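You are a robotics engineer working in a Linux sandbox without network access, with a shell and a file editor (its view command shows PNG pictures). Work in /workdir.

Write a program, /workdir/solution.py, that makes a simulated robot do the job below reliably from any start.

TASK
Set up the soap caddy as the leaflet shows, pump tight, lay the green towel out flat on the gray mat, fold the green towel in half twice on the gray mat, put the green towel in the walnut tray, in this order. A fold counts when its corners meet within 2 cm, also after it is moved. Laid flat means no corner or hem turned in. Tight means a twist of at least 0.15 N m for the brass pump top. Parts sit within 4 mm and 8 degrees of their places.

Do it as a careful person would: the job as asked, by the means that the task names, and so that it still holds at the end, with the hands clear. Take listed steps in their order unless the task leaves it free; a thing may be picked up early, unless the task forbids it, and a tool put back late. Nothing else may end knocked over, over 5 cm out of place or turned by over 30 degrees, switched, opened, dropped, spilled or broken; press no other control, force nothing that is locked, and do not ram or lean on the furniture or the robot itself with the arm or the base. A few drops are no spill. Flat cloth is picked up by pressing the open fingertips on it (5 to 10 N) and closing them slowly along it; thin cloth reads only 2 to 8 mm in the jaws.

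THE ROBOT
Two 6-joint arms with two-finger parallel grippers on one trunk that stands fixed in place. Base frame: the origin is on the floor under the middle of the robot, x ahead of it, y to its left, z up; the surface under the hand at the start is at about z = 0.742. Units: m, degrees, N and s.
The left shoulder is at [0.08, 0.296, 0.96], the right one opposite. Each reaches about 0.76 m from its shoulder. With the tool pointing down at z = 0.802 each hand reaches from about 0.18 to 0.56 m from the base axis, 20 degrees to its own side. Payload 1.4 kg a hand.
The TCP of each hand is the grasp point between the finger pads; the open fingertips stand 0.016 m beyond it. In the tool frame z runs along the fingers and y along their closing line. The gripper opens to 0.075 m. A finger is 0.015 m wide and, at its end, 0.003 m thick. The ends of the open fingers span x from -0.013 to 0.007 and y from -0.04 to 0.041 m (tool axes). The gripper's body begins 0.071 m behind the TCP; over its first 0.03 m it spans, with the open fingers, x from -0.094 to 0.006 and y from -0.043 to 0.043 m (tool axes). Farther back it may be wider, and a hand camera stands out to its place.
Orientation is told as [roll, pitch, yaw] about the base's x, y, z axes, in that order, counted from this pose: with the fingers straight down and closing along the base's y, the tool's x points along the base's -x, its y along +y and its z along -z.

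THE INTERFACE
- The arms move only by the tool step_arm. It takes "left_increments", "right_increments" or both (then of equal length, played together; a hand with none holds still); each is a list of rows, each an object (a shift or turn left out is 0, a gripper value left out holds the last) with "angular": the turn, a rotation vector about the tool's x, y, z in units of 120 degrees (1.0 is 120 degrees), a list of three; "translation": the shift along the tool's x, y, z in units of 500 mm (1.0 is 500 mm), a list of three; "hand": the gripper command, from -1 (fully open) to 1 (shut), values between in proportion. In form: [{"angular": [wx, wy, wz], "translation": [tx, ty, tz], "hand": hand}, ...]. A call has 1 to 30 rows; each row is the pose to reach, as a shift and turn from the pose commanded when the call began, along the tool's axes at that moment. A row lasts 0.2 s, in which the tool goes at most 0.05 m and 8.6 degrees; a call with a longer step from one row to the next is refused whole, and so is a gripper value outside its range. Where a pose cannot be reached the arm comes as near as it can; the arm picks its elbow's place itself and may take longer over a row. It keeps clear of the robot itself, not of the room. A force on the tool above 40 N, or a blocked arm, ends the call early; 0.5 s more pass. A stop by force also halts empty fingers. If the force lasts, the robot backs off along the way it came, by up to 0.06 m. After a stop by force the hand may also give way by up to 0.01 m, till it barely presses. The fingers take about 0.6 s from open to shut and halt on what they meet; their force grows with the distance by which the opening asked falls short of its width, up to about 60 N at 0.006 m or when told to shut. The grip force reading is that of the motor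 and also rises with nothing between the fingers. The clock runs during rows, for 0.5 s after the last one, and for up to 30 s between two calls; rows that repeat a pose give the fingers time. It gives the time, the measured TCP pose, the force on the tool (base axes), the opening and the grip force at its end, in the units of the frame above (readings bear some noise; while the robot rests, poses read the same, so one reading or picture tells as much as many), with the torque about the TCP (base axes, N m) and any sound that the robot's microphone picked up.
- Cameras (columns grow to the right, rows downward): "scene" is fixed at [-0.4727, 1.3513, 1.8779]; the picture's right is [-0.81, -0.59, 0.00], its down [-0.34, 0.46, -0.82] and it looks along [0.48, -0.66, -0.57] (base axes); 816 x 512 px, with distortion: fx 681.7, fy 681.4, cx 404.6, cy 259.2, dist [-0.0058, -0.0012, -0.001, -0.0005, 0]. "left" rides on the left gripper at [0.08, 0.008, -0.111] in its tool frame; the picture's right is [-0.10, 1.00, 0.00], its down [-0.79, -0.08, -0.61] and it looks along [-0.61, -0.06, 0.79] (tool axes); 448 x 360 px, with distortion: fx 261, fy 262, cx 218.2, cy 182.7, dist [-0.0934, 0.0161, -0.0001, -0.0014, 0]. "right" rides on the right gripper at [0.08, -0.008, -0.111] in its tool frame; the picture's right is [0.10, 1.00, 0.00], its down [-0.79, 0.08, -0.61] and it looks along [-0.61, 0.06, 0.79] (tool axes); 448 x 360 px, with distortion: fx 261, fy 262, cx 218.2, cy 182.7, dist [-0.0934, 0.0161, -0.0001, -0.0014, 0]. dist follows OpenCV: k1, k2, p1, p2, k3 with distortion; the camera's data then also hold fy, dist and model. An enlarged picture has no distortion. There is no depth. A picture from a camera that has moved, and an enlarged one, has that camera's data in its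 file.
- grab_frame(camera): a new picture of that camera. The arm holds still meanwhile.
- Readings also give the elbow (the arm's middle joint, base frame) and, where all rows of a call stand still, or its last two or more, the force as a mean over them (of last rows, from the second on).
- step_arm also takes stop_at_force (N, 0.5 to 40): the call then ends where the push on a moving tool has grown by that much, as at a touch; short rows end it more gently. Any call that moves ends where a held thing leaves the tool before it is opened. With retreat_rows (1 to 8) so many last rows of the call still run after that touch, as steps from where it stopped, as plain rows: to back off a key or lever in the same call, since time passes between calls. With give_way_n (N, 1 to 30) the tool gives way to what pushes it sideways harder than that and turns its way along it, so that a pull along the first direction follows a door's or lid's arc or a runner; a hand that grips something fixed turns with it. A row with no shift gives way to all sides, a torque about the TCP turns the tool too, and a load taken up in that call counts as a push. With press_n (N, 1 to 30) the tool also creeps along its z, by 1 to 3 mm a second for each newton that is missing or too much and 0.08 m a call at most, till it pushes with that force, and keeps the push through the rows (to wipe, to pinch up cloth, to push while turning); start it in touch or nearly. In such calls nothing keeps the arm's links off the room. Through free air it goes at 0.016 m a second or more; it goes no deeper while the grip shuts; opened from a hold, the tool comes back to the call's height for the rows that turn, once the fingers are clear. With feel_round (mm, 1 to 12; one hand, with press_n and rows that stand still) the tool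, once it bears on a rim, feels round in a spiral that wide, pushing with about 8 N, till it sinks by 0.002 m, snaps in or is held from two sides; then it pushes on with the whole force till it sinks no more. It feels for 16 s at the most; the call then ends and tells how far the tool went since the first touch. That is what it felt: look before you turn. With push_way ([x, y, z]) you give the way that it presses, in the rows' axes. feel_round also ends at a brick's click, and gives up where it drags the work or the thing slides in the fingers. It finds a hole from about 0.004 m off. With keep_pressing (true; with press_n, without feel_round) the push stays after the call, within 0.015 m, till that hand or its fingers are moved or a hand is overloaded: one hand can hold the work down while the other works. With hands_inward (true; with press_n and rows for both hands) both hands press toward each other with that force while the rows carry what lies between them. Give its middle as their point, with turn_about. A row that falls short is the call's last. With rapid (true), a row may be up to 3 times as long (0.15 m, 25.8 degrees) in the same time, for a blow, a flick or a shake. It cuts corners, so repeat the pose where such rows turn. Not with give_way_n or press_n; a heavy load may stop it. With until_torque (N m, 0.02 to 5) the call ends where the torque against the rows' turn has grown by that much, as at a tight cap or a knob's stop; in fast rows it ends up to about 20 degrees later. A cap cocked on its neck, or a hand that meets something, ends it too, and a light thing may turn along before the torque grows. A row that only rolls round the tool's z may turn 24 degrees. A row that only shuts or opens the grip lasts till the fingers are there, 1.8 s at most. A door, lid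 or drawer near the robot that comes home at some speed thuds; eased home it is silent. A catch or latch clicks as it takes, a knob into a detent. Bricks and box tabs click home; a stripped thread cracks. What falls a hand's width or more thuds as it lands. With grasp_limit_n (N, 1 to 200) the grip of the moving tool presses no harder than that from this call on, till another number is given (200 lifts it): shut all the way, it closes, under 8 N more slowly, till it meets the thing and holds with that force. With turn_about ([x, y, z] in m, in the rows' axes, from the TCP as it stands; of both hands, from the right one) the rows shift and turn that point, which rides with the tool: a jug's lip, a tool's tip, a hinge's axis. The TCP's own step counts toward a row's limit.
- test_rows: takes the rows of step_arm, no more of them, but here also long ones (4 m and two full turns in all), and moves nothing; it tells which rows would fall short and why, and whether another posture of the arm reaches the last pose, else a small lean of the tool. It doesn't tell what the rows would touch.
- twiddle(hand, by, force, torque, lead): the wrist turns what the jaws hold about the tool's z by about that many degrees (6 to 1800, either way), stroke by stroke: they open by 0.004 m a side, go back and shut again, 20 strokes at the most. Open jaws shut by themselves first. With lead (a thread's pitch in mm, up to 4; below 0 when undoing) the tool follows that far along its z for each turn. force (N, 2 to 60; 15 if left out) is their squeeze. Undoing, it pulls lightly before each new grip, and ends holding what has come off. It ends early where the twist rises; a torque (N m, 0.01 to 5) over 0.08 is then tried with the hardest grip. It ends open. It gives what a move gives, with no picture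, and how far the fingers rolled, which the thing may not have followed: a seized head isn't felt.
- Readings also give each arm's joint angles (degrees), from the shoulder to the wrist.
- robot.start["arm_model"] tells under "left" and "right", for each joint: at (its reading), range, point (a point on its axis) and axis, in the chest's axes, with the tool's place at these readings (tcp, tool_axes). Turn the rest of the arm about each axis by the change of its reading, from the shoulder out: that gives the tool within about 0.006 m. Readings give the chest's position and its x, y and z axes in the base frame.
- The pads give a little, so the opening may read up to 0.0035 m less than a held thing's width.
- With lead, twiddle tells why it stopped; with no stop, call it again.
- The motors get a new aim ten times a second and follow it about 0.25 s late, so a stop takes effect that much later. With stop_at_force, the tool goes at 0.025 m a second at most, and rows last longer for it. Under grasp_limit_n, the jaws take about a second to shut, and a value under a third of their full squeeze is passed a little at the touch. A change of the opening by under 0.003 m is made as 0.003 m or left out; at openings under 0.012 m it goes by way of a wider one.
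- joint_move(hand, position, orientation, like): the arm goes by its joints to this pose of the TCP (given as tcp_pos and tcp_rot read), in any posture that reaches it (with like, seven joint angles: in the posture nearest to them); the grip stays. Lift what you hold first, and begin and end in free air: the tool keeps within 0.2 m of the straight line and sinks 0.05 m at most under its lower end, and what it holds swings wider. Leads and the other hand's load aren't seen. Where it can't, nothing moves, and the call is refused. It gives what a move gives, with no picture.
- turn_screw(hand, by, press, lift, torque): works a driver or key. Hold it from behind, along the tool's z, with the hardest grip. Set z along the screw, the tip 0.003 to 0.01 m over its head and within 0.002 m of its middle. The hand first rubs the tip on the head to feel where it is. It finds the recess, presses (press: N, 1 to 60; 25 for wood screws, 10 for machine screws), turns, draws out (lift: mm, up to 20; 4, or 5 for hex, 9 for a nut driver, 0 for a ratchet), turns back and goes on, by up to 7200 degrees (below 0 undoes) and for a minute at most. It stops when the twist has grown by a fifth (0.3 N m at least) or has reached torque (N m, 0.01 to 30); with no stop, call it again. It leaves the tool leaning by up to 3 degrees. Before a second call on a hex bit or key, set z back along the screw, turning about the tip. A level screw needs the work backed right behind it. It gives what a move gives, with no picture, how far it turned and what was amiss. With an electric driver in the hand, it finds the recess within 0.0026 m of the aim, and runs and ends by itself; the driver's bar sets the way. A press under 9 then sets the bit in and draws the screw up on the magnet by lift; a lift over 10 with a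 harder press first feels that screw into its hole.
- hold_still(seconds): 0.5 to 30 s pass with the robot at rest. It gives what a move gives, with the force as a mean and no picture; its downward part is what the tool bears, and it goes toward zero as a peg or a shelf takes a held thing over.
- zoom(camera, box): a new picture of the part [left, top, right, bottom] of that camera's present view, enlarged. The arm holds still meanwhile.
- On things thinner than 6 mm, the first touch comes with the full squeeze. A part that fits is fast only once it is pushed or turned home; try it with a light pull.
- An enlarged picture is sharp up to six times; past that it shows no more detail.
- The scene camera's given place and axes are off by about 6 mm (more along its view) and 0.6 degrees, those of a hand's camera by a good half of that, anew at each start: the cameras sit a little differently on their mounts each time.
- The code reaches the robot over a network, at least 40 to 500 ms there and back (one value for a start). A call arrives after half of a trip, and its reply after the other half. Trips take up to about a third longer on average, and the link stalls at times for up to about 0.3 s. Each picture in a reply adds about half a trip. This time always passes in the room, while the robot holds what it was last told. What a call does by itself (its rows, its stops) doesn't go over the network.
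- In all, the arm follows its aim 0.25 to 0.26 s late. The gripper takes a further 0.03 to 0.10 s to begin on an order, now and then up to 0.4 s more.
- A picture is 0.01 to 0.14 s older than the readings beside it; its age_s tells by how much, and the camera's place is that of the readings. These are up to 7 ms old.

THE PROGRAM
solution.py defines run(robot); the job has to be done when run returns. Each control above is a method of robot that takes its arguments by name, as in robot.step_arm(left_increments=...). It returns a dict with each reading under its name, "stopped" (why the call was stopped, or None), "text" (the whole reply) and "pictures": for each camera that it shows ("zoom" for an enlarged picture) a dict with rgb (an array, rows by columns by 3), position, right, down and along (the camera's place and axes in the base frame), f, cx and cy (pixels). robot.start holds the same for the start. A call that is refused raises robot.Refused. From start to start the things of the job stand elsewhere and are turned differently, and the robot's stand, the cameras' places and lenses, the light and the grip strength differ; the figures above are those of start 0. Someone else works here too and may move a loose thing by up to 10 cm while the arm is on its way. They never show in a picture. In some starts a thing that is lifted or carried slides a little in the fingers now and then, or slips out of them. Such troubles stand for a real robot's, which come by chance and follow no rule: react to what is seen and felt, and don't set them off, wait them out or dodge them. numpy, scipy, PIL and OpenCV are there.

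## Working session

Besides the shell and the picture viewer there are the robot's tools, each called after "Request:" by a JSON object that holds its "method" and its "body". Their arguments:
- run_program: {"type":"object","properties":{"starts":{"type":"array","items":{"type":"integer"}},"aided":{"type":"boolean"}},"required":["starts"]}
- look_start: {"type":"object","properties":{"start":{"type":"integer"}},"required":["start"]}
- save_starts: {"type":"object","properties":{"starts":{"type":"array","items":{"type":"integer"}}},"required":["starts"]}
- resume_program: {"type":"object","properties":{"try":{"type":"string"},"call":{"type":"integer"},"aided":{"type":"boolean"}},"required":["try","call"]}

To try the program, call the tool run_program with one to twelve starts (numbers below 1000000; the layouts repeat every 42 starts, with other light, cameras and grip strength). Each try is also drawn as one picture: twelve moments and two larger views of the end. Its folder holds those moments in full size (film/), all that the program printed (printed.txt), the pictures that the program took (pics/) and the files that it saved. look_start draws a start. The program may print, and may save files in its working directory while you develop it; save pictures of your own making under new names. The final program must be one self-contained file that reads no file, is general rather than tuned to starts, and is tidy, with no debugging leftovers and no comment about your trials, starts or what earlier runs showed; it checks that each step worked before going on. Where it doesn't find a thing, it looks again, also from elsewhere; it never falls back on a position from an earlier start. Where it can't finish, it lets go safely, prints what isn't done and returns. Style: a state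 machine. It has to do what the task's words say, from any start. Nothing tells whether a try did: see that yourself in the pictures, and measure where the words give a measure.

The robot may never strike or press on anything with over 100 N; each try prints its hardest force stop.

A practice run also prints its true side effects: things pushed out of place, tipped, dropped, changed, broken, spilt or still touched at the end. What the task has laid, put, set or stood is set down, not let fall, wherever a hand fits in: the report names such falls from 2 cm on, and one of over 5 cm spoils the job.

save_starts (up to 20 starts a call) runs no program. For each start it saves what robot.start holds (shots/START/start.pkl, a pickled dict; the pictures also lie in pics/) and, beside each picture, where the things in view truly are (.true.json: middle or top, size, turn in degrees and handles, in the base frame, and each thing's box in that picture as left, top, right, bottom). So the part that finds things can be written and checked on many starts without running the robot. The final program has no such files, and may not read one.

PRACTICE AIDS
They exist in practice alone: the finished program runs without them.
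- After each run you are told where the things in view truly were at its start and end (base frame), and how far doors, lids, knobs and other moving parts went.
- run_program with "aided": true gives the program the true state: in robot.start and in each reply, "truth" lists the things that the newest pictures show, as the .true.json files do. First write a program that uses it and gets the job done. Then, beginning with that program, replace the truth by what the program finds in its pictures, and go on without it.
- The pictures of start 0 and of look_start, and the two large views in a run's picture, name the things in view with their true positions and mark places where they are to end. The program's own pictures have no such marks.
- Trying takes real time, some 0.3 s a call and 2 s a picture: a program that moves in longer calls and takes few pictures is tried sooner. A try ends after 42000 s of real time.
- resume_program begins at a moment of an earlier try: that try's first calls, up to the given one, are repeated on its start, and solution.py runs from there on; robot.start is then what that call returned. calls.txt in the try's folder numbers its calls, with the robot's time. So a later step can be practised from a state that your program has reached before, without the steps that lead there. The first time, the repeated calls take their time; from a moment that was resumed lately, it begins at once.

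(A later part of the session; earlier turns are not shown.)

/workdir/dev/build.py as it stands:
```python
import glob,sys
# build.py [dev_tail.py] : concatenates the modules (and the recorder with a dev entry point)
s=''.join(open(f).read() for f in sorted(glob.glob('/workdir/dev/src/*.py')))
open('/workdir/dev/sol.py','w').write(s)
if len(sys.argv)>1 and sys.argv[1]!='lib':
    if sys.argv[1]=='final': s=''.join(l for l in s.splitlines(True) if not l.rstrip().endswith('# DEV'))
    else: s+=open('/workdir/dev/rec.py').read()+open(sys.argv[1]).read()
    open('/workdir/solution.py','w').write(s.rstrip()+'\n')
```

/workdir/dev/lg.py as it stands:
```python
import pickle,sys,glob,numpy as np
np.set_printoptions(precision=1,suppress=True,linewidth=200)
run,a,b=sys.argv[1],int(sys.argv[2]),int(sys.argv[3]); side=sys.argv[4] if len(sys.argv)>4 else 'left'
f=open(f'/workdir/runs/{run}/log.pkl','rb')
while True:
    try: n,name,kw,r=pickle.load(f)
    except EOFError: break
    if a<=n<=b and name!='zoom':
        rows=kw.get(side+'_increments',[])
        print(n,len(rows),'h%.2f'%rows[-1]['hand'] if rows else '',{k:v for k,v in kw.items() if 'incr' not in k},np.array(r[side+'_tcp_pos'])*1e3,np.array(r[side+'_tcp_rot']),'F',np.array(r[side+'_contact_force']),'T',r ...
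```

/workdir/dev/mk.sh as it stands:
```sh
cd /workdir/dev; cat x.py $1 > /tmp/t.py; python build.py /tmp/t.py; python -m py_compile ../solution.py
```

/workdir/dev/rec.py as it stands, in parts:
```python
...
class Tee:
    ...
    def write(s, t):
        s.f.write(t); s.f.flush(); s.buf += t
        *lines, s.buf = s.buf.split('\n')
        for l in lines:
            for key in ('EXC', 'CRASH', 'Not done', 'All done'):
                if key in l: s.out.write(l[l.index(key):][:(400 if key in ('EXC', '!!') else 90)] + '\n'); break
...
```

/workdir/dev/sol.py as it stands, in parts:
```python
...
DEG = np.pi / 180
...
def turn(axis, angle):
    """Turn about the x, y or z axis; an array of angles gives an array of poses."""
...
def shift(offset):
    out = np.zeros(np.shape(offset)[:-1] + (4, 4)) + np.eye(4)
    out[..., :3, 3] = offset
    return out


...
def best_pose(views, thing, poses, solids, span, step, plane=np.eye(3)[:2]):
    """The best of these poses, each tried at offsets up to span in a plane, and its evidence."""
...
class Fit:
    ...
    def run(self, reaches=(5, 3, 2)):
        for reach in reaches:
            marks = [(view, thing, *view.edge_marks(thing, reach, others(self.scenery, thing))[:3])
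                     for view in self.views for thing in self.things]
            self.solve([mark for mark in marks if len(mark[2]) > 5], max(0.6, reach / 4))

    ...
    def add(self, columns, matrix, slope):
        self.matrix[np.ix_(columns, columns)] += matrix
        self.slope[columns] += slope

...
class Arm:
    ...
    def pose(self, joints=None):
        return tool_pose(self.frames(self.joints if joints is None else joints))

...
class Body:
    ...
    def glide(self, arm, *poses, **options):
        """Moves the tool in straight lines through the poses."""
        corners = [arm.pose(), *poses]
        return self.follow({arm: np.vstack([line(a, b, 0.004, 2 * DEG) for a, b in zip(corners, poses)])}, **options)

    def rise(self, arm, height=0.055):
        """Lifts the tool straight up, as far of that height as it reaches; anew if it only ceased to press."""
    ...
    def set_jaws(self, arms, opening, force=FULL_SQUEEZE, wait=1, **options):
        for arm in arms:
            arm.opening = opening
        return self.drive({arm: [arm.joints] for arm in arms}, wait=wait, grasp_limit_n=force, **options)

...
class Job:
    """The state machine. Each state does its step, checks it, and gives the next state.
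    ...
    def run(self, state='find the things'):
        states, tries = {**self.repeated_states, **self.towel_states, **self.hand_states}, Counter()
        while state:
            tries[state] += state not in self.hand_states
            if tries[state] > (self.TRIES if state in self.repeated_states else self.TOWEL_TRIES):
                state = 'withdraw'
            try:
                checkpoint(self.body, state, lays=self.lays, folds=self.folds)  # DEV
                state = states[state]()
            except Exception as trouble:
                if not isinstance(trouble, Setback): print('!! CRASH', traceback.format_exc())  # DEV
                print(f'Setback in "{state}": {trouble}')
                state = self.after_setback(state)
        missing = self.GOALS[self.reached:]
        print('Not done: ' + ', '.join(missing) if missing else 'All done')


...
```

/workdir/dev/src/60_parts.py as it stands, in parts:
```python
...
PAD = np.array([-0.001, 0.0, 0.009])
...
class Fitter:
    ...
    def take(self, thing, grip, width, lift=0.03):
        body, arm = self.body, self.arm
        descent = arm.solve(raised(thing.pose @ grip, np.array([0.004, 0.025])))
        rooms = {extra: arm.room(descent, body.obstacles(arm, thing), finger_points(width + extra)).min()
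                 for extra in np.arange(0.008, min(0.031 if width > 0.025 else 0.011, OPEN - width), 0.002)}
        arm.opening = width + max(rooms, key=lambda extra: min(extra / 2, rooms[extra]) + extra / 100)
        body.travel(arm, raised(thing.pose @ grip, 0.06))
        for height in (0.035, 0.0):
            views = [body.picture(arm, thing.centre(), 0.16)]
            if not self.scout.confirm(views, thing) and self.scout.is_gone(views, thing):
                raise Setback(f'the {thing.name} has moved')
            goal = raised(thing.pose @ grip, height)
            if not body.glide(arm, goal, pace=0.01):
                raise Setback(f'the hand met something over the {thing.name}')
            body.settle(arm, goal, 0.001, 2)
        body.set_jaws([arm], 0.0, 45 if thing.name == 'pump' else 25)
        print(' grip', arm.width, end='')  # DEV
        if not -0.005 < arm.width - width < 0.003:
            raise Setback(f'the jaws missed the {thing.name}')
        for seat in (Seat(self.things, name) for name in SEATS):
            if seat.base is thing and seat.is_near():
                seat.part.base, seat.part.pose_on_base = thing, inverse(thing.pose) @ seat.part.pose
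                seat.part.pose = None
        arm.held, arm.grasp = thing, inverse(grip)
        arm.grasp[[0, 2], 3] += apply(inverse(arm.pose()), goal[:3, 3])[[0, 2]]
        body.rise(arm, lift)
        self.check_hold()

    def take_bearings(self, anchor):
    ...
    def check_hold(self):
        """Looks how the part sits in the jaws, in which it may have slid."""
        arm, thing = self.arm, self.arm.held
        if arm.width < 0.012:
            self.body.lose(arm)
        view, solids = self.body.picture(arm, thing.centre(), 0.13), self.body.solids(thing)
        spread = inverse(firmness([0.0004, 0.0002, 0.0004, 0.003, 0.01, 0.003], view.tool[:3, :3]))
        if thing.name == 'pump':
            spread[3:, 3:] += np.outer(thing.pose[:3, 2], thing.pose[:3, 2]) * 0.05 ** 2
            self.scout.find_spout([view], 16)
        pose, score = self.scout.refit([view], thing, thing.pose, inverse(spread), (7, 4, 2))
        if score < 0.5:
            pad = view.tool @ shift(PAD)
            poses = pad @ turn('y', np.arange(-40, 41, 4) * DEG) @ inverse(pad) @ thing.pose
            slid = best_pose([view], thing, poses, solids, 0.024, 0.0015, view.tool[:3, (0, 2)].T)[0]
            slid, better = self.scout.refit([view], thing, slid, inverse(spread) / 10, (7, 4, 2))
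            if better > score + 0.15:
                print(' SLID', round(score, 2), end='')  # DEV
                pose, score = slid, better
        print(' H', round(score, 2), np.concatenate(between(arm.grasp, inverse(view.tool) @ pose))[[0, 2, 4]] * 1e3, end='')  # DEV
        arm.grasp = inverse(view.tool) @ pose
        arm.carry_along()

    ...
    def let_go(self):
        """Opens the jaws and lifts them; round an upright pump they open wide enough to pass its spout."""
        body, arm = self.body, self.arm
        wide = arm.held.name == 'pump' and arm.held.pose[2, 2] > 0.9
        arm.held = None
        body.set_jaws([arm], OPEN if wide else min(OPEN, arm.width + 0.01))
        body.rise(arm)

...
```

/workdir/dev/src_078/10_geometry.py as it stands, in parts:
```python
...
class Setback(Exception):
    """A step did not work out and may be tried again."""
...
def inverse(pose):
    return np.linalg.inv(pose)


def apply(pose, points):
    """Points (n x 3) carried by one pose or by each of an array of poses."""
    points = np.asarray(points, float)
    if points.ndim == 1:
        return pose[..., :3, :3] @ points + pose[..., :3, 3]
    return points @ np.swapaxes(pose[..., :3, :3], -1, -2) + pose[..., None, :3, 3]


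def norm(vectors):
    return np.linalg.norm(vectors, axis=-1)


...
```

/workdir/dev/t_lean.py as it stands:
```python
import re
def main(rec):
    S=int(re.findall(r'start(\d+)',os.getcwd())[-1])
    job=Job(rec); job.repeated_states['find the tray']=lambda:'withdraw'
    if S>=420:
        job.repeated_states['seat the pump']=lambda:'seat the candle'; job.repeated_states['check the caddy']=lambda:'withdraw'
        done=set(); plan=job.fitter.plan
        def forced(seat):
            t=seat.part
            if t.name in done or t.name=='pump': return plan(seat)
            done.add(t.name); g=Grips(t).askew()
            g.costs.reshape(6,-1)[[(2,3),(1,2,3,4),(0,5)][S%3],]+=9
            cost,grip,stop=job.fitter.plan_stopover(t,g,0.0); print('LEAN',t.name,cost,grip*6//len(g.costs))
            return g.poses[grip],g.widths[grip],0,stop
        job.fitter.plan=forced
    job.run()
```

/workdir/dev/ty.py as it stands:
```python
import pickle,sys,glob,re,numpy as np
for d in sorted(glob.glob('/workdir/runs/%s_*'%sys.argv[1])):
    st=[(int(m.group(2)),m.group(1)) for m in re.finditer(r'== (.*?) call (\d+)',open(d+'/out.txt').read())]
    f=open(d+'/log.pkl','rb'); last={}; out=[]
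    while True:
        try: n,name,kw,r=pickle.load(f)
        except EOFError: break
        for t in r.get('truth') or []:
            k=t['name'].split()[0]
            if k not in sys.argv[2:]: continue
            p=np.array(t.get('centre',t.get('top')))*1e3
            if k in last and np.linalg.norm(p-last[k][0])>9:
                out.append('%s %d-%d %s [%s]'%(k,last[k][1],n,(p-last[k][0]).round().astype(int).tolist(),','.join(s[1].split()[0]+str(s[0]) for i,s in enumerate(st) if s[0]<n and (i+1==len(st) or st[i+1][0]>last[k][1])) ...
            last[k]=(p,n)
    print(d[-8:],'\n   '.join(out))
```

```bash
cd /workdir/runs; for d in 05[3-9]_* 06* 07* 08*; do f=$d/out.txt; [ -f $f ] || f=$d/printed.txt; grep -h -o "Setback in \"\(seat\|tighten\|set down\)[^\"]*\": .*" $f | sed "s/^/$d /"; done | sed 's/Setback in//' | cut -c1-120 | grep -v "^082_start454"; sed -n 1,140p /workdir/dev/src/20_things.py
```

```text
053_start11  "seat the soap": the soap met something
053_start12  "seat the soap": the soap has moved
053_start2  "seat the bottle": no way to take the bottle
053_start2  "seat the bottle": no way to take the bottle
053_start2  "seat the bottle": no way to take the bottle
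053_start2  "seat the bottle": no way to take the bottle
053_start2  "seat the bottle": no way to take the bottle
053_start21  "seat the candle": the candle does not sit in its place
053_start21  "seat the soap": the soap slipped out of the jaws
053_start21  "seat the soap": no place for the left camera to look from
053_start21  "seat the soap": no place for the left camera to look from
053_start21  "seat the soap": no place for the left camera to look from
053_start21  "seat the soap": no place for the left camera to look from
054_start11  "seat the pump": the pump has moved
054_start11  "seat the pump": the pump has moved
054_start11  "seat the pump": the pump has moved
054_start11  "seat the pump": the pump has moved
054_start11  "seat the pump": the pump has moved
054_start2  "seat the bottle": the bottle could not be made out
054_start2  "seat the pump": the pump has moved
054_start2  "seat the soap": the jaws missed the soap
054_start2  "seat the soap": the soap has moved
054_start21  "seat the pump": the pump has moved
054_start21  "seat the pump": the pump has moved
054_start21  "seat the pump": the jaws missed the pump
054_start21  "seat the pump": no clear way for the left arm
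054_start21  "set down": no clear way for the left arm
054_start68  "seat the pump": the pump does not go in
057_start50  "seat the soap": the soap slipped out of the jaws
057_start54  "seat the candle": the candle slipped out of the jaws
057_start79  "seat the dish": the dish slipped out of the jaws
064_start271  "seat the pump": the pump does not go in
064_start271  "seat the pump": the pump could not be made out
064_start271  "seat the pump": the pump was not found
064_start271  "seat the pump": the pump was not found
064_start271  "seat the pump": no way to take the pump
064_start272  "seat the candle": the candle slipped out of the jaws
066_start300  "seat the candle": the candle slipped out of the jaws
066_start302  "seat the candle": the candle slipped out of the jaws
066_start302  "seat the candle": the candle slipped out of the jaws
066_start303  "seat the pump": the pump slipped out of the jaws
066_start304  "seat the candle": the candle slipped out of the jaws
066_start304  "seat the candle": no way to take the candle
066_start312  "seat the dish": the dish has moved
067_start315  "seat the dish": the dish has moved
067_start316  "seat the pump": the pump does not go in
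067_start320  "seat the soap": the soap slipped out of the jaws
067_start320  "seat the soap": the soap slipped out of the jaws
067_start321  "seat the dish": the dish slipped out of the jaws
067_start323  "seat the soap": the soap has moved
067_start323  "seat the soap": the soap has slid in the jaws
067_start326  "seat the pump": the pump slipped out of the jaws
077_start330  "seat the pump": a move lies beyond the left arm's reach
077_start368  "seat the pump": the pump has slid in the jaws
077_start368  "set down": no clear way for the left arm
078_start382  "seat the bottle": the bottle has moved
078_start383  "seat the soap": the jaws missed the soap
078_start385  "seat the soap": the soap slipped out of the jaws
078_start395  "seat the soap": the soap slipped out of the jaws
078_start40  "seat the pump": a move lies beyond the left arm's reach
078_start415  "seat the soap": no way to take the soap
078_start415  "seat the soap": no way to take the soap
078_start415  "seat the soap": no way to take the soap
078_start415  "seat the soap": no way to take the soap
078_start415  "seat the soap": no way to take the soap
078_start415  "seat the soap": no way to take the soap
078_start415  "seat the soap": no way to take the soap
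081_start420  "seat the pump": the pump does not go in
081_start420  "seat the dish": the jaws missed the dish
081_start420  "seat the dish": no way to take the dish
081_start420  "seat the dish": no way to take the dish
081_start420  "seat the dish": no way to take the dish
081_start420  "seat the dish": no way to take the dish
081_start420  "seat the dish": no way to take the dish
081_start420  "seat the dish": no way to take the dish
081_start427  "seat the bottle": the jaws missed the bottle
081_start427  "seat the dish": the dish slipped out of the jaws
081_start427  "seat the dish": a move lies beyond the left arm's reach
081_start427  "set down": no clear way for the left arm
081_start427  "seat the soap": the jaws missed the soap
081_start441  "seat the dish": the jaws missed the dish
081_start441  "seat the soap": the jaws missed the soap
081_start441  "seat the soap": the soap slipped out of the jaws
081_start454  "seat the bottle": the jaws missed the bottle
081_start454  "seat the candle": the candle slipped out of the jaws
081_start454  "seat the dish": the jaws missed the dish
081_start454  "seat the dish": index 1140 is out of bounds for axis 0 with size 918
081_start454  "seat the dish": index 1140 is out of bounds for axis 0 with size 918
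081_start454  "seat the dish": index 1140 is out of bounds for axis 0 with size 918
081_start454  "seat the dish": index 1140 is out of bounds for axis 0 with size 918
081_start454  "seat the dish": index 1140 is out of bounds for axis 0 with size 918
081_start454  "seat the dish": index 1140 is out of bounds for axis 0 with size 918
082_start420  "seat the dish": the jaws missed the dish
082_start420  "seat the soap": the jaws missed the soap
082_start427  "seat the bottle": the jaws missed the bottle
082_start427  "seat the soap": the jaws missed the soap
082_start436  "seat the bottle": the jaws missed the bottle
082_start436  "seat the dish": the dish has moved
082_start436  "seat the soap": the jaws missed the soap
082_start441  "seat the bottle": the jaws missed the bottle
082_start441  "seat the candle": no clear way for the left arm
082_start441  "set down": the candle slipped out of the jaws
082_start441  "seat the dish": the jaws missed the dish
082_start441  "seat the soap": the jaws missed the soap
# ---------------------------------------------------------------- shapes

def ball(radius):
    lattice = np.array([p for p in itertools.product((-1, 0, 1), repeat=3) if any(p)], float)
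    return unit(lattice) * radius


def block(size, rounding, foot=0.0):
    """Corner points of a box with rounded edges that stands on the height foot."""
    half = np.array(size) / 2 - rounding
    corners = np.array(list(itertools.product((-1, 1), repeat=3)))
    points = [corner * half + p for corner in corners for p in ball(rounding) if (p * corner >= 0).all()]
    return np.array(points) + [0, 0, foot + size[2] / 2]


def drum(radius, foot, top, bevel=0.0005):
    around = heading(np.arange(32) * np.pi / 16)
    levels = [(radius - bevel, foot), (radius, foot + bevel), (radius, top - bevel), (radius - bevel, top)]
    return np.vstack([around * r + UP * z for r, z in levels])


def rod(start, end, radius):
    return np.vstack([ball(radius) + start, ball(radius) + end])


def round_rim(centre, diameter, count=28):
    """Points and outward directions along the edge of a round hollow."""
    outward = heading(np.arange(count) * 2 * np.pi / count)
    return np.hstack([centre + outward * diameter / 2, outward])


def square_rim(centre, size, count=10):
    along = np.linspace(-0.85, 0.85, count)[:, None]
    half = np.array([size[0], size[1], 0]) / 2
    sides = [(heading(a), heading(a + np.pi / 2)) for a in np.arange(4) * np.pi / 2]
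    return np.vstack([np.hstack([centre + (out + along * side) * half, out + 0 * along]) for out, side in sides])


class Solid:
    """A box, or an upright cylinder, for collision and line-of-sight checks."""

    def __init__(self, pose, size, is_round=False):
        self.pose, self.half, self.is_round = pose, np.array(size) / 2, is_round

    def placed(self, pose):
        return Solid(pose @ self.pose, self.half * 2, self.is_round)

    def bounds(self):
        extent = np.abs(self.pose[:3, :3]) @ self.half
        return self.pose[:3, 3] - extent, self.pose[:3, 3] + extent

    def skin(self):
        """A few points all over its surface."""
        points = np.stack(grid(*[(-1.0, 0.0, 1.0)] * 3), -1)
        if self.is_round:
            points[:, :2] = unit(points[:, :2])
        return apply(self.pose, points * self.half)

    def distance(self, points):
        local = apply(inverse(self.pose), points)
        if self.is_round:
            beyond = np.stack([norm(local[..., :2]), np.abs(local[..., 2])], -1) - self.half[1:]
        else:
            beyond = np.abs(local) - self.half
        return norm(np.maximum(beyond, 0)) + np.minimum(beyond.max(-1), 0)

    def hides(self, eye, points, margin=0.001):
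        back = inverse(self.pose)
        start = apply(back, eye)
        way = apply(back, points) - start + 1e-12
        first, second = (-self.half - margin - start) / way, (self.half + margin - start) / way
        enter, leave = np.minimum(first, second).max(-1), np.maximum(first, second).min(-1)
        return (enter < leave) & (leave > 0) & (enter < 1 - 0.004 / norm(way))


class Balls:
    """A cluster of balls as an obstacle."""

    def __init__(self, centres, radii):
        self.centres, self.radii = centres, radii

    def bounds(self):
        return self.centres.min(0) - self.radii.max(), self.centres.max(0) + self.radii.max()

    def distance(self, points):
        return (cdist(points.reshape(-1, 3), self.centres) - self.radii).min(-1).reshape(points.shape[:-1])


def gap(centres, radii, obstacles, enough=0.032):
    """Least distance, up to enough, from each set of balls (... x n x 3) to the obstacles."""
    least = np.full(centres.shape[:-1], enough)
    radii = np.broadcast_to(radii, least.shape)
    least, radii, points = least.ravel(), radii.ravel(), centres.reshape(-1, 3)
    low, high = points.T - radii - enough, points.T + radii + enough
    for obstacle in obstacles:
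        first, last = obstacle.bounds()
        near = np.nonzero((low[2] < last[2]) & (high[2] > first[2]))[0]
        for k in (0, 1):
            near = near[(low[k, near] < last[k]) & (high[k, near] > first[k])]
        if len(near):
            least[near] = np.minimum(least[near], obstacle.distance(points[near]) - radii[near])
    return least.reshape(centres.shape[:-1]).min(-1)


def box_solid(size, foot=0.0, x=0.0):
    return Solid(shift([x, 0, foot + size[2] / 2]), size)


def walls(size, thickness):
    spans = [size[:2], size[1::-1]] * 2
    return [box_solid((thickness, length, size[2]), x=(apart - thickness) / 2).placed(turn('z', k * np.pi / 2))
            for k, (apart, length) in enumerate(spans)]


def drum_solid(radius, foot, top):
    return Solid(shift([0, 0, (foot + top) / 2]), (2 * radius, 2 * radius, top - foot), True)


class Thing:
    """A rigid thing: convex pieces and rims for the cameras, solids for the hands, and its pose.

    The colour is told against the table's wood (log red/green, log green/blue, log brightness),
    as lower and upper bounds. A part that is seated has a base, with which it moves.
    """

    def __init__(self, name, colour, pieces, solids, rims=()):
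        self.name, self.colour, self.pieces, self.own_solids = name, np.array(colour), pieces, solids
        self.rims = np.vstack(rims) if len(rims) else np.zeros((0, 6))
        self.points = np.vstack(pieces)
        self.middle = (self.points.min(0) + self.points.max(0)) / 2
        self.pose = None
        self.base, self.pose_on_base = None, None

    def centre(self):
        return apply(self.pose, self.middle)

    def foot(self):
        return apply(self.pose, self.points)[:, 2].min()

    def solids(self, pose=None):
```

```bash
cd /workdir/dev; cp -r src src_082; python - <<'E'
p='src/60_parts.py'; s=open(p).read()
old="""        arm.held, arm.grasp = thing, inverse(grip)
        arm.grasp[[0, 2], 3] += apply(inverse(arm.pose()), goal[:3, 3])[[0, 2]]
        body.rise(arm, lift)
        self.check_hold()
"""
new="""        self.lift(thing, grip, height=lift)

    def lift(self, thing, grip, height):
        \"\"\"Lifts a gripped part; one that slides far in the jaws meanwhile is put straight back before it falls.\"\"\"
        body, arm, resting, tool = self.body, self.arm, thing.pose, self.arm.pose()
        arm.held, arm.grasp = thing, inverse(grip)
        arm.grasp[[0, 2], 3] += (inverse(tool) @ resting @ grip)[[0, 2], 3]
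        body.rise(arm, height)
        self.check_hold()
        if norm(apply(arm.grasp @ grip, PAD) - PAD) > 0.016:
            body.glide(arm, tool, pace=0.004, stop_at_force=12)
            self.let_go()
            thing.pose = resting
            raise Setback(f'the {thing.name} slid in the jaws and was put back')
"""
assert old in s; s=s.replace(old,new)
s=s.replace("self.lift(thing, grip, height=lift)","self.lift(thing, grip, lift)")
old="solids, 0.024, 0.0015, view.tool"; assert old in s
s=s.replace(old,"solids, 0.032, 0.0016, view.tool")
open(p,'w').write(s)
E
grep -n "def apply" -A6 src/10_geometry.py; sed -n 140,246p src/20_things.py; sh mk.sh t_lean.py
```

```text
63:def apply(pose, points):
64-    """Points (n x 3) carried by one pose or by each of an array of poses."""
65-    points = np.asarray(points, float)
66-    if points.ndim == 1:
67-        return pose[..., :3, :3] @ points + pose[..., :3, 3]
68-    return points @ np.swapaxes(pose[..., :3, :3], -1, -2) + pose[..., None, :3, 3]
69-
    def solids(self, pose=None):
        pose = self.pose if pose is None else pose
        return [] if pose is None else [solid.placed(pose) for solid in self.own_solids]

    def resting(self, attitude, floor=TABLE):
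        """The pose in which it lies on the floor in that attitude, its middle over the origin."""
        middle = apply(attitude, self.middle)
        return shift([-middle[0], -middle[1], floor - apply(attitude, self.points)[:, 2].min()]) @ attitude


# ---------------------------------------------------------------- the things of the job

BLUE = [(-0.9, -0.9, -1.4), (-0.19, -0.31, 0.1)]
RED = [(0.3, -0.1, -1.2), (0.9, 0.45, 0.2)]
CREAM = [(-0.12, -0.02, -0.55), (-0.022, 0.14, 0.6)]
BRASS = [(0.03, 0.23, -1.3), (0.3, 1.2, 0.3)]
BEECH = [(0.05, 0.05, -0.9), (0.17, 0.25, 0.3)]
WHITE = [(-0.18, -0.34, -0.15), (-0.04, -0.15, 0.8)]
GRAY = [(-0.2, -0.38, -0.6), (-0.06, -0.18, 0.05)]
WALNUT = [(0.06, -0.25, -1.9), (0.4, 0.1, -0.55)]
GREEN = [(-0.6, -0.27, -1.6), (-0.175, 0.15, 0.3)]

MAT_SIZE = (0.31, 0.41)
TRAY_SIZE = (0.18, 0.23, 0.022)
CADDY_HEIGHT = 0.022
BOTTLE_POCKET = np.array([0.0335, 0.034, CADDY_HEIGHT])
CANDLE_POCKET = np.array([0.0335, -0.0375, CADDY_HEIGHT])
DISH_POCKET = np.array([-0.032, 0.0, CADDY_HEIGHT])
BOTTLE_SHOULDER = 0.076
BOTTLE_HEIGHT = 0.090
THREAD_START = 0.086
THREAD_END = 0.079
THREAD_PITCH = 0.003
STAND_HEIGHT = 0.040
TUBE_LENGTH = 0.0365
LEAFLET_LEAN = 27 * DEG


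def make_things():
    board = turn('y', LEAFLET_LEAN)
    things = [
        Thing('mat', GRAY, [block(MAT_SIZE + (0.002,), 0.0001)], []),
        Thing('caddy', WHITE, [block((0.136, 0.136, CADDY_HEIGHT), 0.002)],
              [box_solid((0.136, 0.136, CADDY_HEIGHT))],
              [square_rim(BOTTLE_POCKET, (0.051, 0.051)), round_rim(CANDLE_POCKET, 0.043),
               square_rim(DISH_POCKET, (0.0573, 0.0773))]),
        Thing('bottle', BLUE,
              [block((0.05, 0.05, BOTTLE_SHOULDER), 0.002), drum(0.010, BOTTLE_SHOULDER, BOTTLE_HEIGHT)],
              [box_solid((0.05, 0.05, BOTTLE_SHOULDER)), drum_solid(0.010, BOTTLE_SHOULDER, BOTTLE_HEIGHT)],
              [round_rim(UP * BOTTLE_HEIGHT, 0.012, 16)]),
        Thing('candle', RED, [drum(0.021, 0, 0.05, 0.002)], [drum_solid(0.021, 0, 0.05)]),
        Thing('dish', BLUE, [block((0.056, 0.076, 0.018), 0.002)], [box_solid((0.056, 0.076, 0.018))],
              [square_rim(UP * 0.018, (0.043, 0.063))]),
        Thing('soap', CREAM, [block((0.04, 0.06, 0.022), 0.004)], [box_solid((0.04, 0.06, 0.022))]),
        Thing('stand', BEECH, [block((0.056, 0.056, STAND_HEIGHT), 0.002)],
              [box_solid((0.056, 0.056, STAND_HEIGHT))]),
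        Thing('pump', BRASS,
              [drum(0.015, 0, 0.019), drum(0.0043, 0.019, 0.0345), drum(0.0093, 0.0345, 0.0453, 0.001),
               rod((0, 0, 0.0407), (0.03, 0, 0.0398), 0.0028), rod((0.03, 0, 0.0398), (0.032, 0, 0.0355), 0.0022),
               rod((0, 0, 0), (0, 0, 0.0026 - TUBE_LENGTH), 0.0026)],
              [drum_solid(0.015, 0, 0.019), drum_solid(0.009, 0.019, 0.045),
               box_solid((0.034, 0.006, 0.011), 0.033, 0.017), drum_solid(0.0025, -TUBE_LENGTH, 0)]),
        Thing('tray', WALNUT, [block(TRAY_SIZE, 0.004)], walls(TRAY_SIZE, 0.006)),
        Thing('leaflet', WHITE, [apply(board, block((0.004, 0.42, 0.297), 0.0005))],
              [Solid(board @ shift([0.08, 0, 0.15]), (0.166, 0.422, 0.3))]),
    ]
    return {thing.name: thing for thing in things}


# ---------------------------------------------------------------- the robot's own shape

FINGER_OUTLINE = [(0.006, -0.065), (0.006, FINGERTIP), (-0.008, FINGERTIP), (-0.049, -0.028),
                  (-0.075, -0.043), (-0.096, -0.048), (-0.096, -0.065)]


def finger_thickness(z):
    return np.interp(z, (-0.065, -0.055, -0.035, -0.01, FINGERTIP), (0.024, 0.024, 0.015, 0.008, 0.003))


def finger_skin():
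    """Points on both faces of a finger whose pad lies at y = 0."""
    corners = np.array(FINGER_OUTLINE)
    flat = [a + (b - a) * t for a, b in zip(corners, corners[1:])
            for t in np.linspace(0, 1, int(norm(b - a) / 0.007) + 1, endpoint=False)]
    flat += [(x, z) for z in (0.003, -0.009, -0.021, -0.036, -0.055) for x in np.arange(-0.005, z - 0.016, -0.013)]
    x, z = np.array(flat).T
    return np.vstack([np.stack([x, 0 * x, z], -1), np.stack([x, finger_thickness(z), z], -1)])


FINGER_SKIN = finger_skin()
HAND_BALLS = np.array(
    [(x, y, -0.08, 0.014) for x in (-0.084, -0.064, -0.044, -0.024, -0.005) for y in (-0.032, -0.011, 0.011, 0.032)]
    + [(-0.044, 0, z, 0.032) for z in (-0.11, -0.135, -0.16, -0.185)] + [(-0.08, 0, -0.105, 0.02)]
    + [(x, 0, -0.122, 0.012) for x in (0.0, 0.02, 0.04, 0.06)] + [(0.086, 0, -0.12, 0.023)])
ARM_BALLS = {1: [(0, 0, z, 0.045) for z in (0.07, 0.14, 0.2)],
             2: [(0, 0, 0, 0.055)] + [(-0.06, 0, z, 0.042) for z in (0.04, 0.09, 0.14, 0.19, 0.245)],
             3: [(0, 0, 0.035, 0.036), (-0.07, 0, 0.068, 0.046)]}
ROBOT_BODY = [Solid(shift([0.037, 0, 0.824]), (0.256, 0.91, 0.058)), Solid(shift([0, 0, 1.3]), (0.1, 0.1, 0.9), True),
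              Solid(shift([0.06, 0.3, 0.92]), (0.12, 0.12, 0.16), True),
              Solid(shift([0.06, -0.3, 0.92]), (0.12, 0.12, 0.16), True)]


def finger_points(opening):
    one = FINGER_SKIN + [0, opening / 2, 0]
    return np.vstack([one, one * [1, -1, 1]])
```

Request:
{"method": "run_program", "body": {"starts": [454,441], "aided": true}}

```text
start 454: the program ran to its end; ended at 442 s after 311 calls; force stops 0; side effects: none; picture: runs/083_start454/film.png
truly, at the start (base frame, m): square soap bottle middle [0.358, 0.435, 0.785], turned 1.0 degrees; votive candle middle [0.262, 0.396, 0.765], turned -94.0 degrees; soap dish middle [0.515, 0.539, 0.749], turned -38.0 degrees; guest soap middle [0.259, 0.248, 0.751], turned 10.0 degrees; brass pump top middle [0.434, 0.537, 0.755], turned -86.0 degrees; green towel middle [0.576, -0.346, 0.76], its own corners [[0.579, -0.255, 0.743], [0.521, -0.35, 0.743], [0.52, -0.412, 0.767], [0.639, -0.258, 0.743]], 35% lying open; gray mat top [0.405, 0.005, 0.742], turned -90.0 degrees; walnut tray top [0.349, -0.35, 0.746], turned -81.0 degrees; pump stand middle [0.449, 0.433, 0.76], turned -90.0 degrees; walnut tray middle [0.349, -0.35, 0.751], turned -81.0 degrees; marble soap caddy middle [0.4, 0.31, 0.751], turned -90.0 degrees
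truly, at the end (base frame, m): square soap bottle middle [0.433, 0.344, 0.793], turned 0.0 degrees; votive candle middle [0.433, 0.272, 0.779], turned -165.0 degrees; soap dish middle [0.368, 0.31, 0.765], turned 90.0 degrees; guest soap middle [0.368, 0.309, 0.776], turned -89.0 degrees; brass pump top middle [0.431, 0.532, 0.755], turned -92.0 degrees; green towel middle [0.576, -0.346, 0.76], its own corners [[0.579, -0.255, 0.743], [0.521, -0.35, 0.743], [0.52, -0.412, 0.767], [0.639, -0.258, 0.743]], 35% lying open; gray mat top [0.405, 0.005, 0.742], turned -90.0 degrees; walnut tray top [0.349, -0.35, 0.746], turned -81.0 degrees; walnut tray middle [0.349, -0.35, 0.751], turned -81.0 degrees; marble soap caddy middle [0.4, 0.31, 0.751], turned -90.0 degrees; pump stand middle [0.449, 0.433, 0.76], turned -90.0 degrees; soap caddy leaflet middle [0.728, 0.228, 0.873], turned -90.0 degrees
Not done: soap in the dish, towel flat on the mat, first fold, second fold, towel neatly i

start 441: the program ran to its end; ended at 466 s after 350 calls; force stops 0; side effects: none; picture: runs/083_start441/film.png
truly, at the start (base frame, m): square soap bottle middle [0.692, 0.431, 0.785], turned 5.0 degrees; votive candle middle [0.384, 0.33, 0.765], turned -102.0 degrees; soap dish middle [0.362, 0.415, 0.749], turned -8.0 degrees; guest soap middle [0.358, 0.251, 0.751], turned 3.0 degrees; brass pump top middle [0.47, 0.453, 0.755], turned -52.0 degrees; green towel middle [0.63, -0.358, 0.758], its own corners [[0.615, -0.262, 0.743], [0.58, -0.37, 0.743], [0.583, -0.458, 0.763], [0.69, -0.251, 0.743]], 34% lying open; gray mat top [0.505, 0.005, 0.742], turned -90.0 degrees; walnut tray top [0.421, -0.377, 0.746], turned -98.0 degrees; pump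 stand middle [0.549, 0.433, 0.76], turned -90.0 degrees; marble soap caddy middle [0.5, 0.31, 0.751], turned -90.0 degrees; walnut tray middle [0.421, -0.377, 0.751], turned -98.0 degrees
truly, at the end (base frame, m): square soap bottle middle [0.533, 0.344, 0.793], turned 0.0 degrees; votive candle middle [0.532, 0.273, 0.779], turned -101.0 degrees; soap dish middle [0.468, 0.31, 0.765], turned -90.0 degrees; guest soap middle [0.467, 0.311, 0.776], turned 89.0 degrees; brass pump top middle [0.47, 0.453, 0.755], turned -52.0 degrees; green towel middle [0.63, -0.358, 0.758], its own corners [[0.615, -0.262, 0.743], [0.58, -0.37, 0.743], [0.583, -0.458, 0.763], [0.69, -0.251, 0.743]], 34% lying open; gray mat top [0.505, 0.005, 0.742], turned -90.0 degrees; walnut tray top [0.421, -0.377, 0.746], turned -98.0 degrees; walnut tray middle [0.421, -0.377, 0.751], turned -98.0 degrees; marble soap caddy middle [0.5, 0.31, 0.751], turned -90.0 degrees; pump stand middle [0.549, 0.433, 0.76], turned -90.0 degrees
Not done: soap in the dish, towel flat on the mat, first fold, second fold, towel neatly i
```

```bash
cd /workdir/dev; for s in 454 441; do grep -n "SLID\|Setback\|stopped" ../runs/083_start$s/out.txt | cut -c1-260; echo; done; python lg.py 083_start454 70 80 | cut -c1-220; python ty.py 083 square votive
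```

```text
7: grip 0.0557Setback in "seat the bottle": the jaws missed the bottle
54: grip 0.0413Setback in "seat the soap": the jaws missed the soap

7: grip 0.0512Setback in "seat the bottle": the jaws missed the bottle
40: grip 0.056Setback in "seat the dish": the jaws missed the dish
58: grip 0.0399Setback in "seat the soap": the jaws missed the soap
73: grip 0.0393   [294] stopped in row 3 (left hand): the held thing left the tool; the commanded pose is now the measured one
74:Setback in "seat the soap": the soap slipped out of the jaws

70 3 h1.00 {} [433.8 343.  822.5] [-0.7 -0.1 -2.9] F [ 4.8  1.2 -1.2] T [-0.04, 0.09, -0.07] 0.0499 
71 1 h1.00 {} [433.1 343.5 821.2] [-1.  -0.2 -2.6] F [ 3.7  0.1 -1.6] T [0.01, 0.07, -0.01] 0.0499 
72 1 h1.00 {} [433.4 343.8 820. ] [-0.4 -0.3 -3. ] F [ 3.1  0.8 -2.5] T [-0.02, 0.04, 0.05] 0.0499 
73 1 h1.00 {} [433.9 343.1 820.8] [-0.9 -0.4 -2.8] F [-4.3 -0.7 -4.8] T [0.08, -0.09, 0.02] 0.0499 
74 1 h1.00 {} [435.2 343.4 824.6] [-0.7 -0.6 -2.8] F [-6.7 -1.1 -2.8] T [-0.06, -0.12, 0.01] 0.0499 
77 1 h1.00 {} [433.4 345.5 820.8] [-0.8 -0.7 -2.6] F [ 6.  -0.4 -2.8] T [0.04, 0.07, 0.07] 0.0499 
78 1 h1.00 {} [433.1 343.8 821. ] [-0.7 -0.5 -3. ] F [-4.1  0.4 -2.6] T [-0.02, -0.06, 0.05] 0.0499 
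79 1 h1.00 {} [433.6 344.3 822.3] [-1.  -0.6 -2.7] F [-1.2  0.1 -2.8] T [0.09, -0.01, -0.04] 0.0499 
80 1 h1.00 {} [434.1 344.9 822.2] [-0.7 -0.6 -2.5] F [-3.7 -0.5 -1.3] T [-0.01, 0.03, -0.04] 0.0499 
start441 square 67-68 [-11, -2, 3] [seat53]
   square 68-69 [-1, 0, 28] [seat53]
   square 70-71 [-152, -84, 7] [seat53]
   square 73-74 [3, 2, -9] [seat53]
   square 97-98 [2, 0, -16] [seat53]
   votive 120-121 [2, 0, 29] [seat106]
   votive 122-123 [41, -258, -1] [seat106]
   votive 124-125 [-3, 3, -26] [seat106]
   votive 140-141 [0, 0, 29] [seat106]
   votive 142-143 [109, 196, 12] [seat106]
   votive 145-146 [-1, 0, -16] [seat106]
   votive 159-160 [-3, 1, -12] [seat106]
start454 square 64-65 [0, 0, 26] [seat51]
   square 66-67 [80, -93, 16] [seat51]
   square 69-70 [-1, 0, -15] [seat51]
   square 80-81 [0, 0, -17] [seat51]
   votive 102-103 [1, 0, 30] [seat89]
   votive 104-105 [87, -324, -4] [seat89]
   votive 106-107 [-2, 3, -24] [seat89]
   votive 125-126 [0, 0, 28] [seat89]
   votive 127-128 [87, 197, 12] [seat89]
   votive 130-131 [-7, 2, -16] [seat89]
   votive 141-142 [0, 0, -11] [seat89]
```

```bash
cd /workdir/dev; cat > t_back.py <<'E'
def main(rec):
    job=Job(rec); job.repeated_states['find the tray']=lambda:'withdraw'
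    job.repeated_states['tighten the pump']=lambda:'seat the candle'; job.repeated_states['check the caddy']=lambda:'withdraw'
    f=job.fitter; body=job.body; arm=body.left; done=set(); lift=f.lift; rise=body.rise; check=f.check_hold
    def forced(thing,grip,height):
        if thing.name in done: return lift(thing,grip,height)
        done.add(thing.name)
        if thing.name in ('bottle','candle'):
            def loose(a,h=0.055):
                body.rise=rise
                held,a.held=a.held,None
                body.set_jaws([a],a.width+0.005); rise(a,0.025 if thing.name=='bottle' else 0.02); body.set_jaws([a],0.0,25); a.held=held; rise(a,0.01)
            body.rise=loose
        else:
            def off():
                f.check_hold=check; check(); arm.grasp=shift([0,0,0.02])@arm.grasp
            f.check_hold=off
        return lift(thing,grip,height)
    f.lift=forced
    job.run()
E
sh mk.sh t_back.py
```

```text
(no output)
```

Request:
{"method": "run_program", "body": {"starts": [455,456], "aided": true}}

```text
start 455: the program ran to its end; ended at 454 s after 389 calls; force stops 0; side effects: none; picture: runs/084_start455/film.png
truly, at the start (base frame, m): square soap bottle middle [0.402, 0.458, 0.785], turned -46.0 degrees; votive candle middle [0.305, 0.272, 0.765], turned -77.0 degrees; soap dish middle [0.324, 0.361, 0.749], turned -1.0 degrees; guest soap middle [0.312, 0.207, 0.751], turned -5.0 degrees; brass pump top middle [0.554, 0.462, 0.755], turned -5.0 degrees; green towel middle [0.635, -0.404, 0.759], its own corners [[0.626, -0.314, 0.743], [0.583, -0.415, 0.743], [0.587, -0.484, 0.765], [0.705, -0.315, 0.743]], 33% lying open; gray mat top [0.455, -0.045, 0.742], turned -90.0 degrees; walnut tray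 top [0.416, -0.408, 0.746], turned -86.0 degrees; pump stand middle [0.499, 0.383, 0.76], turned -90.0 degrees; walnut tray middle [0.416, -0.408, 0.751], turned -86.0 degrees; marble soap caddy middle [0.45, 0.26, 0.751], turned -90.0 degrees
truly, at the end (base frame, m): square soap bottle middle [0.483, 0.294, 0.793], turned -90.0 degrees; votive candle middle [0.483, 0.223, 0.779], turned -109.0 degrees; soap dish middle [0.418, 0.26, 0.765], turned -89.0 degrees; guest soap middle [0.416, 0.261, 0.776], turned -89.0 degrees; brass pump top middle [0.477, 0.301, 0.838], turned 135.0 degrees; green towel middle [0.635, -0.404, 0.759], its own corners [[0.626, -0.314, 0.743], [0.583, -0.415, 0.743], [0.587, -0.484, 0.765], [0.705, -0.315, 0.743]], 33% lying open; gray mat top [0.455, -0.045, 0.742], turned -90.0 degrees; walnut tray top [0.416, -0.408, 0.746], turned -86.0 degrees; marble soap caddy middle [0.45, 0.26, 0.751], turned -90.0 degrees; walnut tray middle [0.416, -0.408, 0.751], turned -86.0 degrees; pump stand middle [0.499, 0.383, 0.76], turned -90.0 degrees
Not done: soap in the dish, towel flat on the mat, first fold, second fold, towel neatly i

start 456: the program ran to its end; ended at 473 s after 415 calls; force stops 0; side effects: none; picture: runs/084_start456/film.png
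truly, at the start (base frame, m): square soap bottle middle [0.458, 0.564, 0.785], turned -78.0 degrees; votive candle middle [0.304, 0.376, 0.765], turned -90.0 degrees; soap dish middle [0.313, 0.466, 0.749], turned -21.0 degrees; guest soap middle [0.324, 0.317, 0.751], turned -1.0 degrees; brass pump top middle [0.707, 0.431, 0.755], turned -150.0 degrees; green towel middle [0.613, -0.348, 0.759], its own corners [[0.642, -0.263, 0.743], [0.561, -0.337, 0.743], [0.553, -0.39, 0.783], [0.707, -0.274, 0.743]], 34% lying open; gray mat top [0.455, 0.055, 0.742], turned -90.0 degrees; walnut tray top [0.379, -0.308, 0.746], turned -85.0 degrees; marble soap caddy middle [0.45, 0.36, 0.751], turned -90.0 degrees; pump stand middle [0.499, 0.483, 0.76], turned -90.0 degrees; walnut tray middle [0.379, -0.308, 0.751], turned -85.0 degrees
truly, at the end (base frame, m): square soap bottle middle [0.484, 0.394, 0.793], turned -90.0 degrees; votive candle middle [0.483, 0.323, 0.779], turned -119.0 degrees; soap dish middle [0.419, 0.359, 0.765], turned -90.0 degrees; guest soap middle [0.417, 0.359, 0.776], turned -90.0 degrees; brass pump top middle [0.478, 0.401, 0.838], turned 131.0 degrees; green towel middle [0.613, -0.348, 0.759], its own corners [[0.642, -0.263, 0.743], [0.561, -0.337, 0.743], [0.553, -0.39, 0.783], [0.707, -0.274, 0.743]], 34% lying open; gray mat top [0.455, 0.055, 0.742], turned -90.0 degrees; walnut tray top [0.379, -0.308, 0.746], turned -85.0 degrees; walnut tray middle [0.379, -0.308, 0.751], turned -85.0 degrees; marble soap caddy middle [0.45, 0.36, 0.751], turned -90.0 degrees; pump stand middle [0.499, 0.483, 0.76], turned -90.0 degrees
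Not done: soap in the dish, towel flat on the mat, first fold, second fold, towel neatly i
```

```bash
cd /workdir/dev; for s in 455 456; do grep -n "SLID\|Setback\|stopped" ../runs/084_start$s/out.txt | cut -c1-300; echo; done
```

```text
7: grip 0.0498 SLID 0.14 H 0.58 [  5.4 -29.5 559.1]   [55] stopped in row 11 (left hand): the force on the tool changed by as much as was asked; the commanded pose now lies on the row's line, as far along as the tool got
8:Setback in "seat the bottle": the bottle slid in the jaws and was put back
24: grip 0.0288 SLID 0.32 H 0.47 [ -1.4  -1.2 -10.2]   [121] stopped in row 9 (left hand): the force on the tool changed by as much as was asked; the commanded pose now lies on the row's line, as far along as the tool got
25:Setback in "seat the pump": the pump slid in the jaws and was put back
50: grip 0.0408 SLID 0.25 H 0.72 [ 2.3 25.9 64.4]   [216] stopped in row 9 (left hand): the force on the tool changed by as much as was asked; the commanded pose now lies on the row's line, as far along as the tool got
51:Setback in "seat the candle": the candle slid in the jaws and was put back
69: grip 0.0556 H 0.65 [ 0.3  0.3 -2.3]Setback in "seat the dish": the dish slid in the jaws and was put back
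85: grip 0.0392 H 0.35 [ 0.4 -0.4 -3.7]Setback in "seat the soap": the soap slid in the jaws and was put back

8: grip 0.0498 SLID 0.14 H 0.48 [ 2.2 17.8  8.6]   [63] stopped in row 8 (left hand): the force on the tool changed by as much as was asked; the commanded pose now lies on the row's line, as far along as the tool got
9:Setback in "seat the bottle": the bottle slid in the jaws and was put back
26: grip 0.0193 H 0.69 [ 0.2  0.4 56.4]   [135] stopped in row 2 (left hand): the force on the tool changed by as much as was asked; the commanded pose now lies on the row's line, as far along as the tool got
27:Setback in "seat the pump": the pump slid in the jaws and was put back
53: grip 0.0409 SLID 0.2 H 0.61 [  2.1  23.  106.1]   [235] stopped in row 11 (left hand): the force on the tool changed by as much as was asked; the commanded pose now lies on the row's line, as far along as the tool got
54:Setback in "seat the candle": the candle slid in the jaws and was put back
72: grip 0.0556 H 0.64 [0.6 0.  0.2]Setback in "seat the dish": the dish slid in the jaws and was put back
88: grip 0.0393 H 0.41 [ 0.3 -0.2  0.8]Setback in "seat the soap": the soap slid in the jaws and was put back
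```

```bash
cd /workdir/dev; python - <<'E'
p='src/60_parts.py'; s=open(p).read()
old="""            pad = view.tool @ shift(PAD)
            poses = pad @ turn('y', np.arange(-40, 41, 4) * DEG) @ inverse(pad) @ thing.pose
            slid = best_pose([view], thing, poses, solids, 0.032, 0.0016, view.tool[:3, (0, 2)].T)[0]
"""
new="""            pad, plane = view.tool @ shift(PAD), view.tool[:3, (0, 2)].T
            swung = pad @ turn('y', np.arange(-40, 41, 4) * DEG) @ inverse(pad) @ thing.pose
            sunk = shift(-0.013 * plane[:, 2] @ plane) @ swung
            slid = best_pose([view], thing, sunk, solids, 0.0195, 0.0015, plane)[0]
"""
assert old in s; s=s.replace(old,new)
open(p,'w').write(s)
E
cat replay.py; cat rv.py | head -30
```

```text
import sys,pickle,glob,os
sys.path.insert(0,'/workdir/dev')
for _f in ('/workdir/dev/sol.py','/workdir/dev/rec.py'): exec(compile(open(_f).read(),_f,'exec'))
def rundir(r): return sorted(glob.glob(f'/workdir/runs/*{r}'))[-1]
def read_log(run):
    out=[]; f=open(rundir(run)+'/log.pkl','rb')
    while True:
        try: out.append(pickle.load(f))
        except EOFError: return out
def read_ims(run):
    out={}; f=open(rundir(run)+'/ims.pkl','rb')
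    while True:
        try: n,b=pickle.load(f); out[n]=b
        except Exception: return out
class End(BaseException): pass
class Replay:
    offline=True
    class Refused(Exception): pass
    def __init__(s,run,at=None):
        s.dir=rundir(run); L=read_log(run); s.log={e[0]:e for e in L}; s.start=L[0][3]; s.n=L[0][0] if at is None else at; s.views={}
        s.ims=read_ims(run)
    def get(s,n):
        r=dict(s.log[n][3])
        r['pictures']={k:dict(p,rgb=cv2.imdecode(s.ims[n],1)[:,:,::-1]) for k,p in r['pictures'].items() if k=='zoom'}
        return r
    def __getattr__(s,name):
        if name.startswith('__'): raise AttributeError(name)
        def call(**kw):
            s.n+=1
            if s.n not in s.log: raise End()
            if name=='zoom':
                while s.log[s.n][1]!='zoom':
                    s.n+=1
                    if s.n not in s.log: raise End()
            elif s.log[s.n][1]=='zoom':
                s.n-=1; return s.get(max(k for k in s.log if k<=s.n and s.log[k][1]!='zoom'))
            return s.get(s.n)
        return call
def draw(view,things=(),k=1,text=None):
    im=cv2.resize(np.clip(view.rgb[:,:,::-1]*(.7+.3*view.free[...,None]),0,255).astype(np.uint8),None,fx=k,fy=k,interpolation=cv2.INTER_CUBIC)
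    for t in things:
        if t.pose is None: continue
        P,_,_=view.outline(t,t.pose); P=P[view.shows(P,others(things,t))]
        for u in view.project(P): cv2.circle(im,tuple(np.round((u+.5)*k-.5).astype(int).tolist()),1,(0,255,0),-1)
    cv2.putText(im,str(text or getattr(view,'n','')),(3,14),0,.5,(0,255,255),1)
    return im
def sheet(ims,cols,out='/workdir/dev/a.png',scale=1):
    h=max(i.shape[0] for i in ims); w=max(i.shape[1] for i in ims); M=np.zeros((-(-len(ims)//cols)*h,cols*w,3),np.uint8)
    for k,i in enumerate(ims): M[k//cols*h:k//cols*h+i.shape[0],k%cols*w:k%cols*w+i.shape[1]]=i
    cv2.imwrite(out,cv2.resize(M,None,fx=scale,fy=scale,interpolation=cv2.INTER_AREA))
# rv.py cols run:n:layers ... : rectified, contrast-stretched towel views (one per camera)
from pl import *
ims=[]
for a in sys.argv[2:]:
    run,n,l=a.split(':'); p=look_at(run,int(n),int(l))
    u,v=np.meshgrid(np.arange(.5,-.5,-.001),np.arange(.5,-.5,-.001))
    k=(abs(u[0])<p.size[0]/2+.012),(abs(v[:,0])<p.size[1]/2+.012)
    P=(p.middle+u[...,None]*p.along+v[...,None]*p.across)[k[1]][:,k[0]]
    for w in p.views[-2:]:
        im=sample(w.rgb,w.project(P)); g=np.median(im[...,1][w.shows(P)]); im=np.clip((im/g-.35)*190,0,255).astype(np.uint8)[...,::-1].copy()
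        cv2.putText(im,run[4:]+' '+n,(2,10),0,.4,(0,0,255),1); ims.append(im)
    print(w.rgb.shape,w.focal)
H=max(i.shape[0] for i in ims);W=max(i.shape[1] for i in ims)
sheet([np.pad(i,((0,H-i.shape[0]),(0,W-i.shape[1]),(0,0))) for i in ims],int(sys.argv[1]),scale=1)
```

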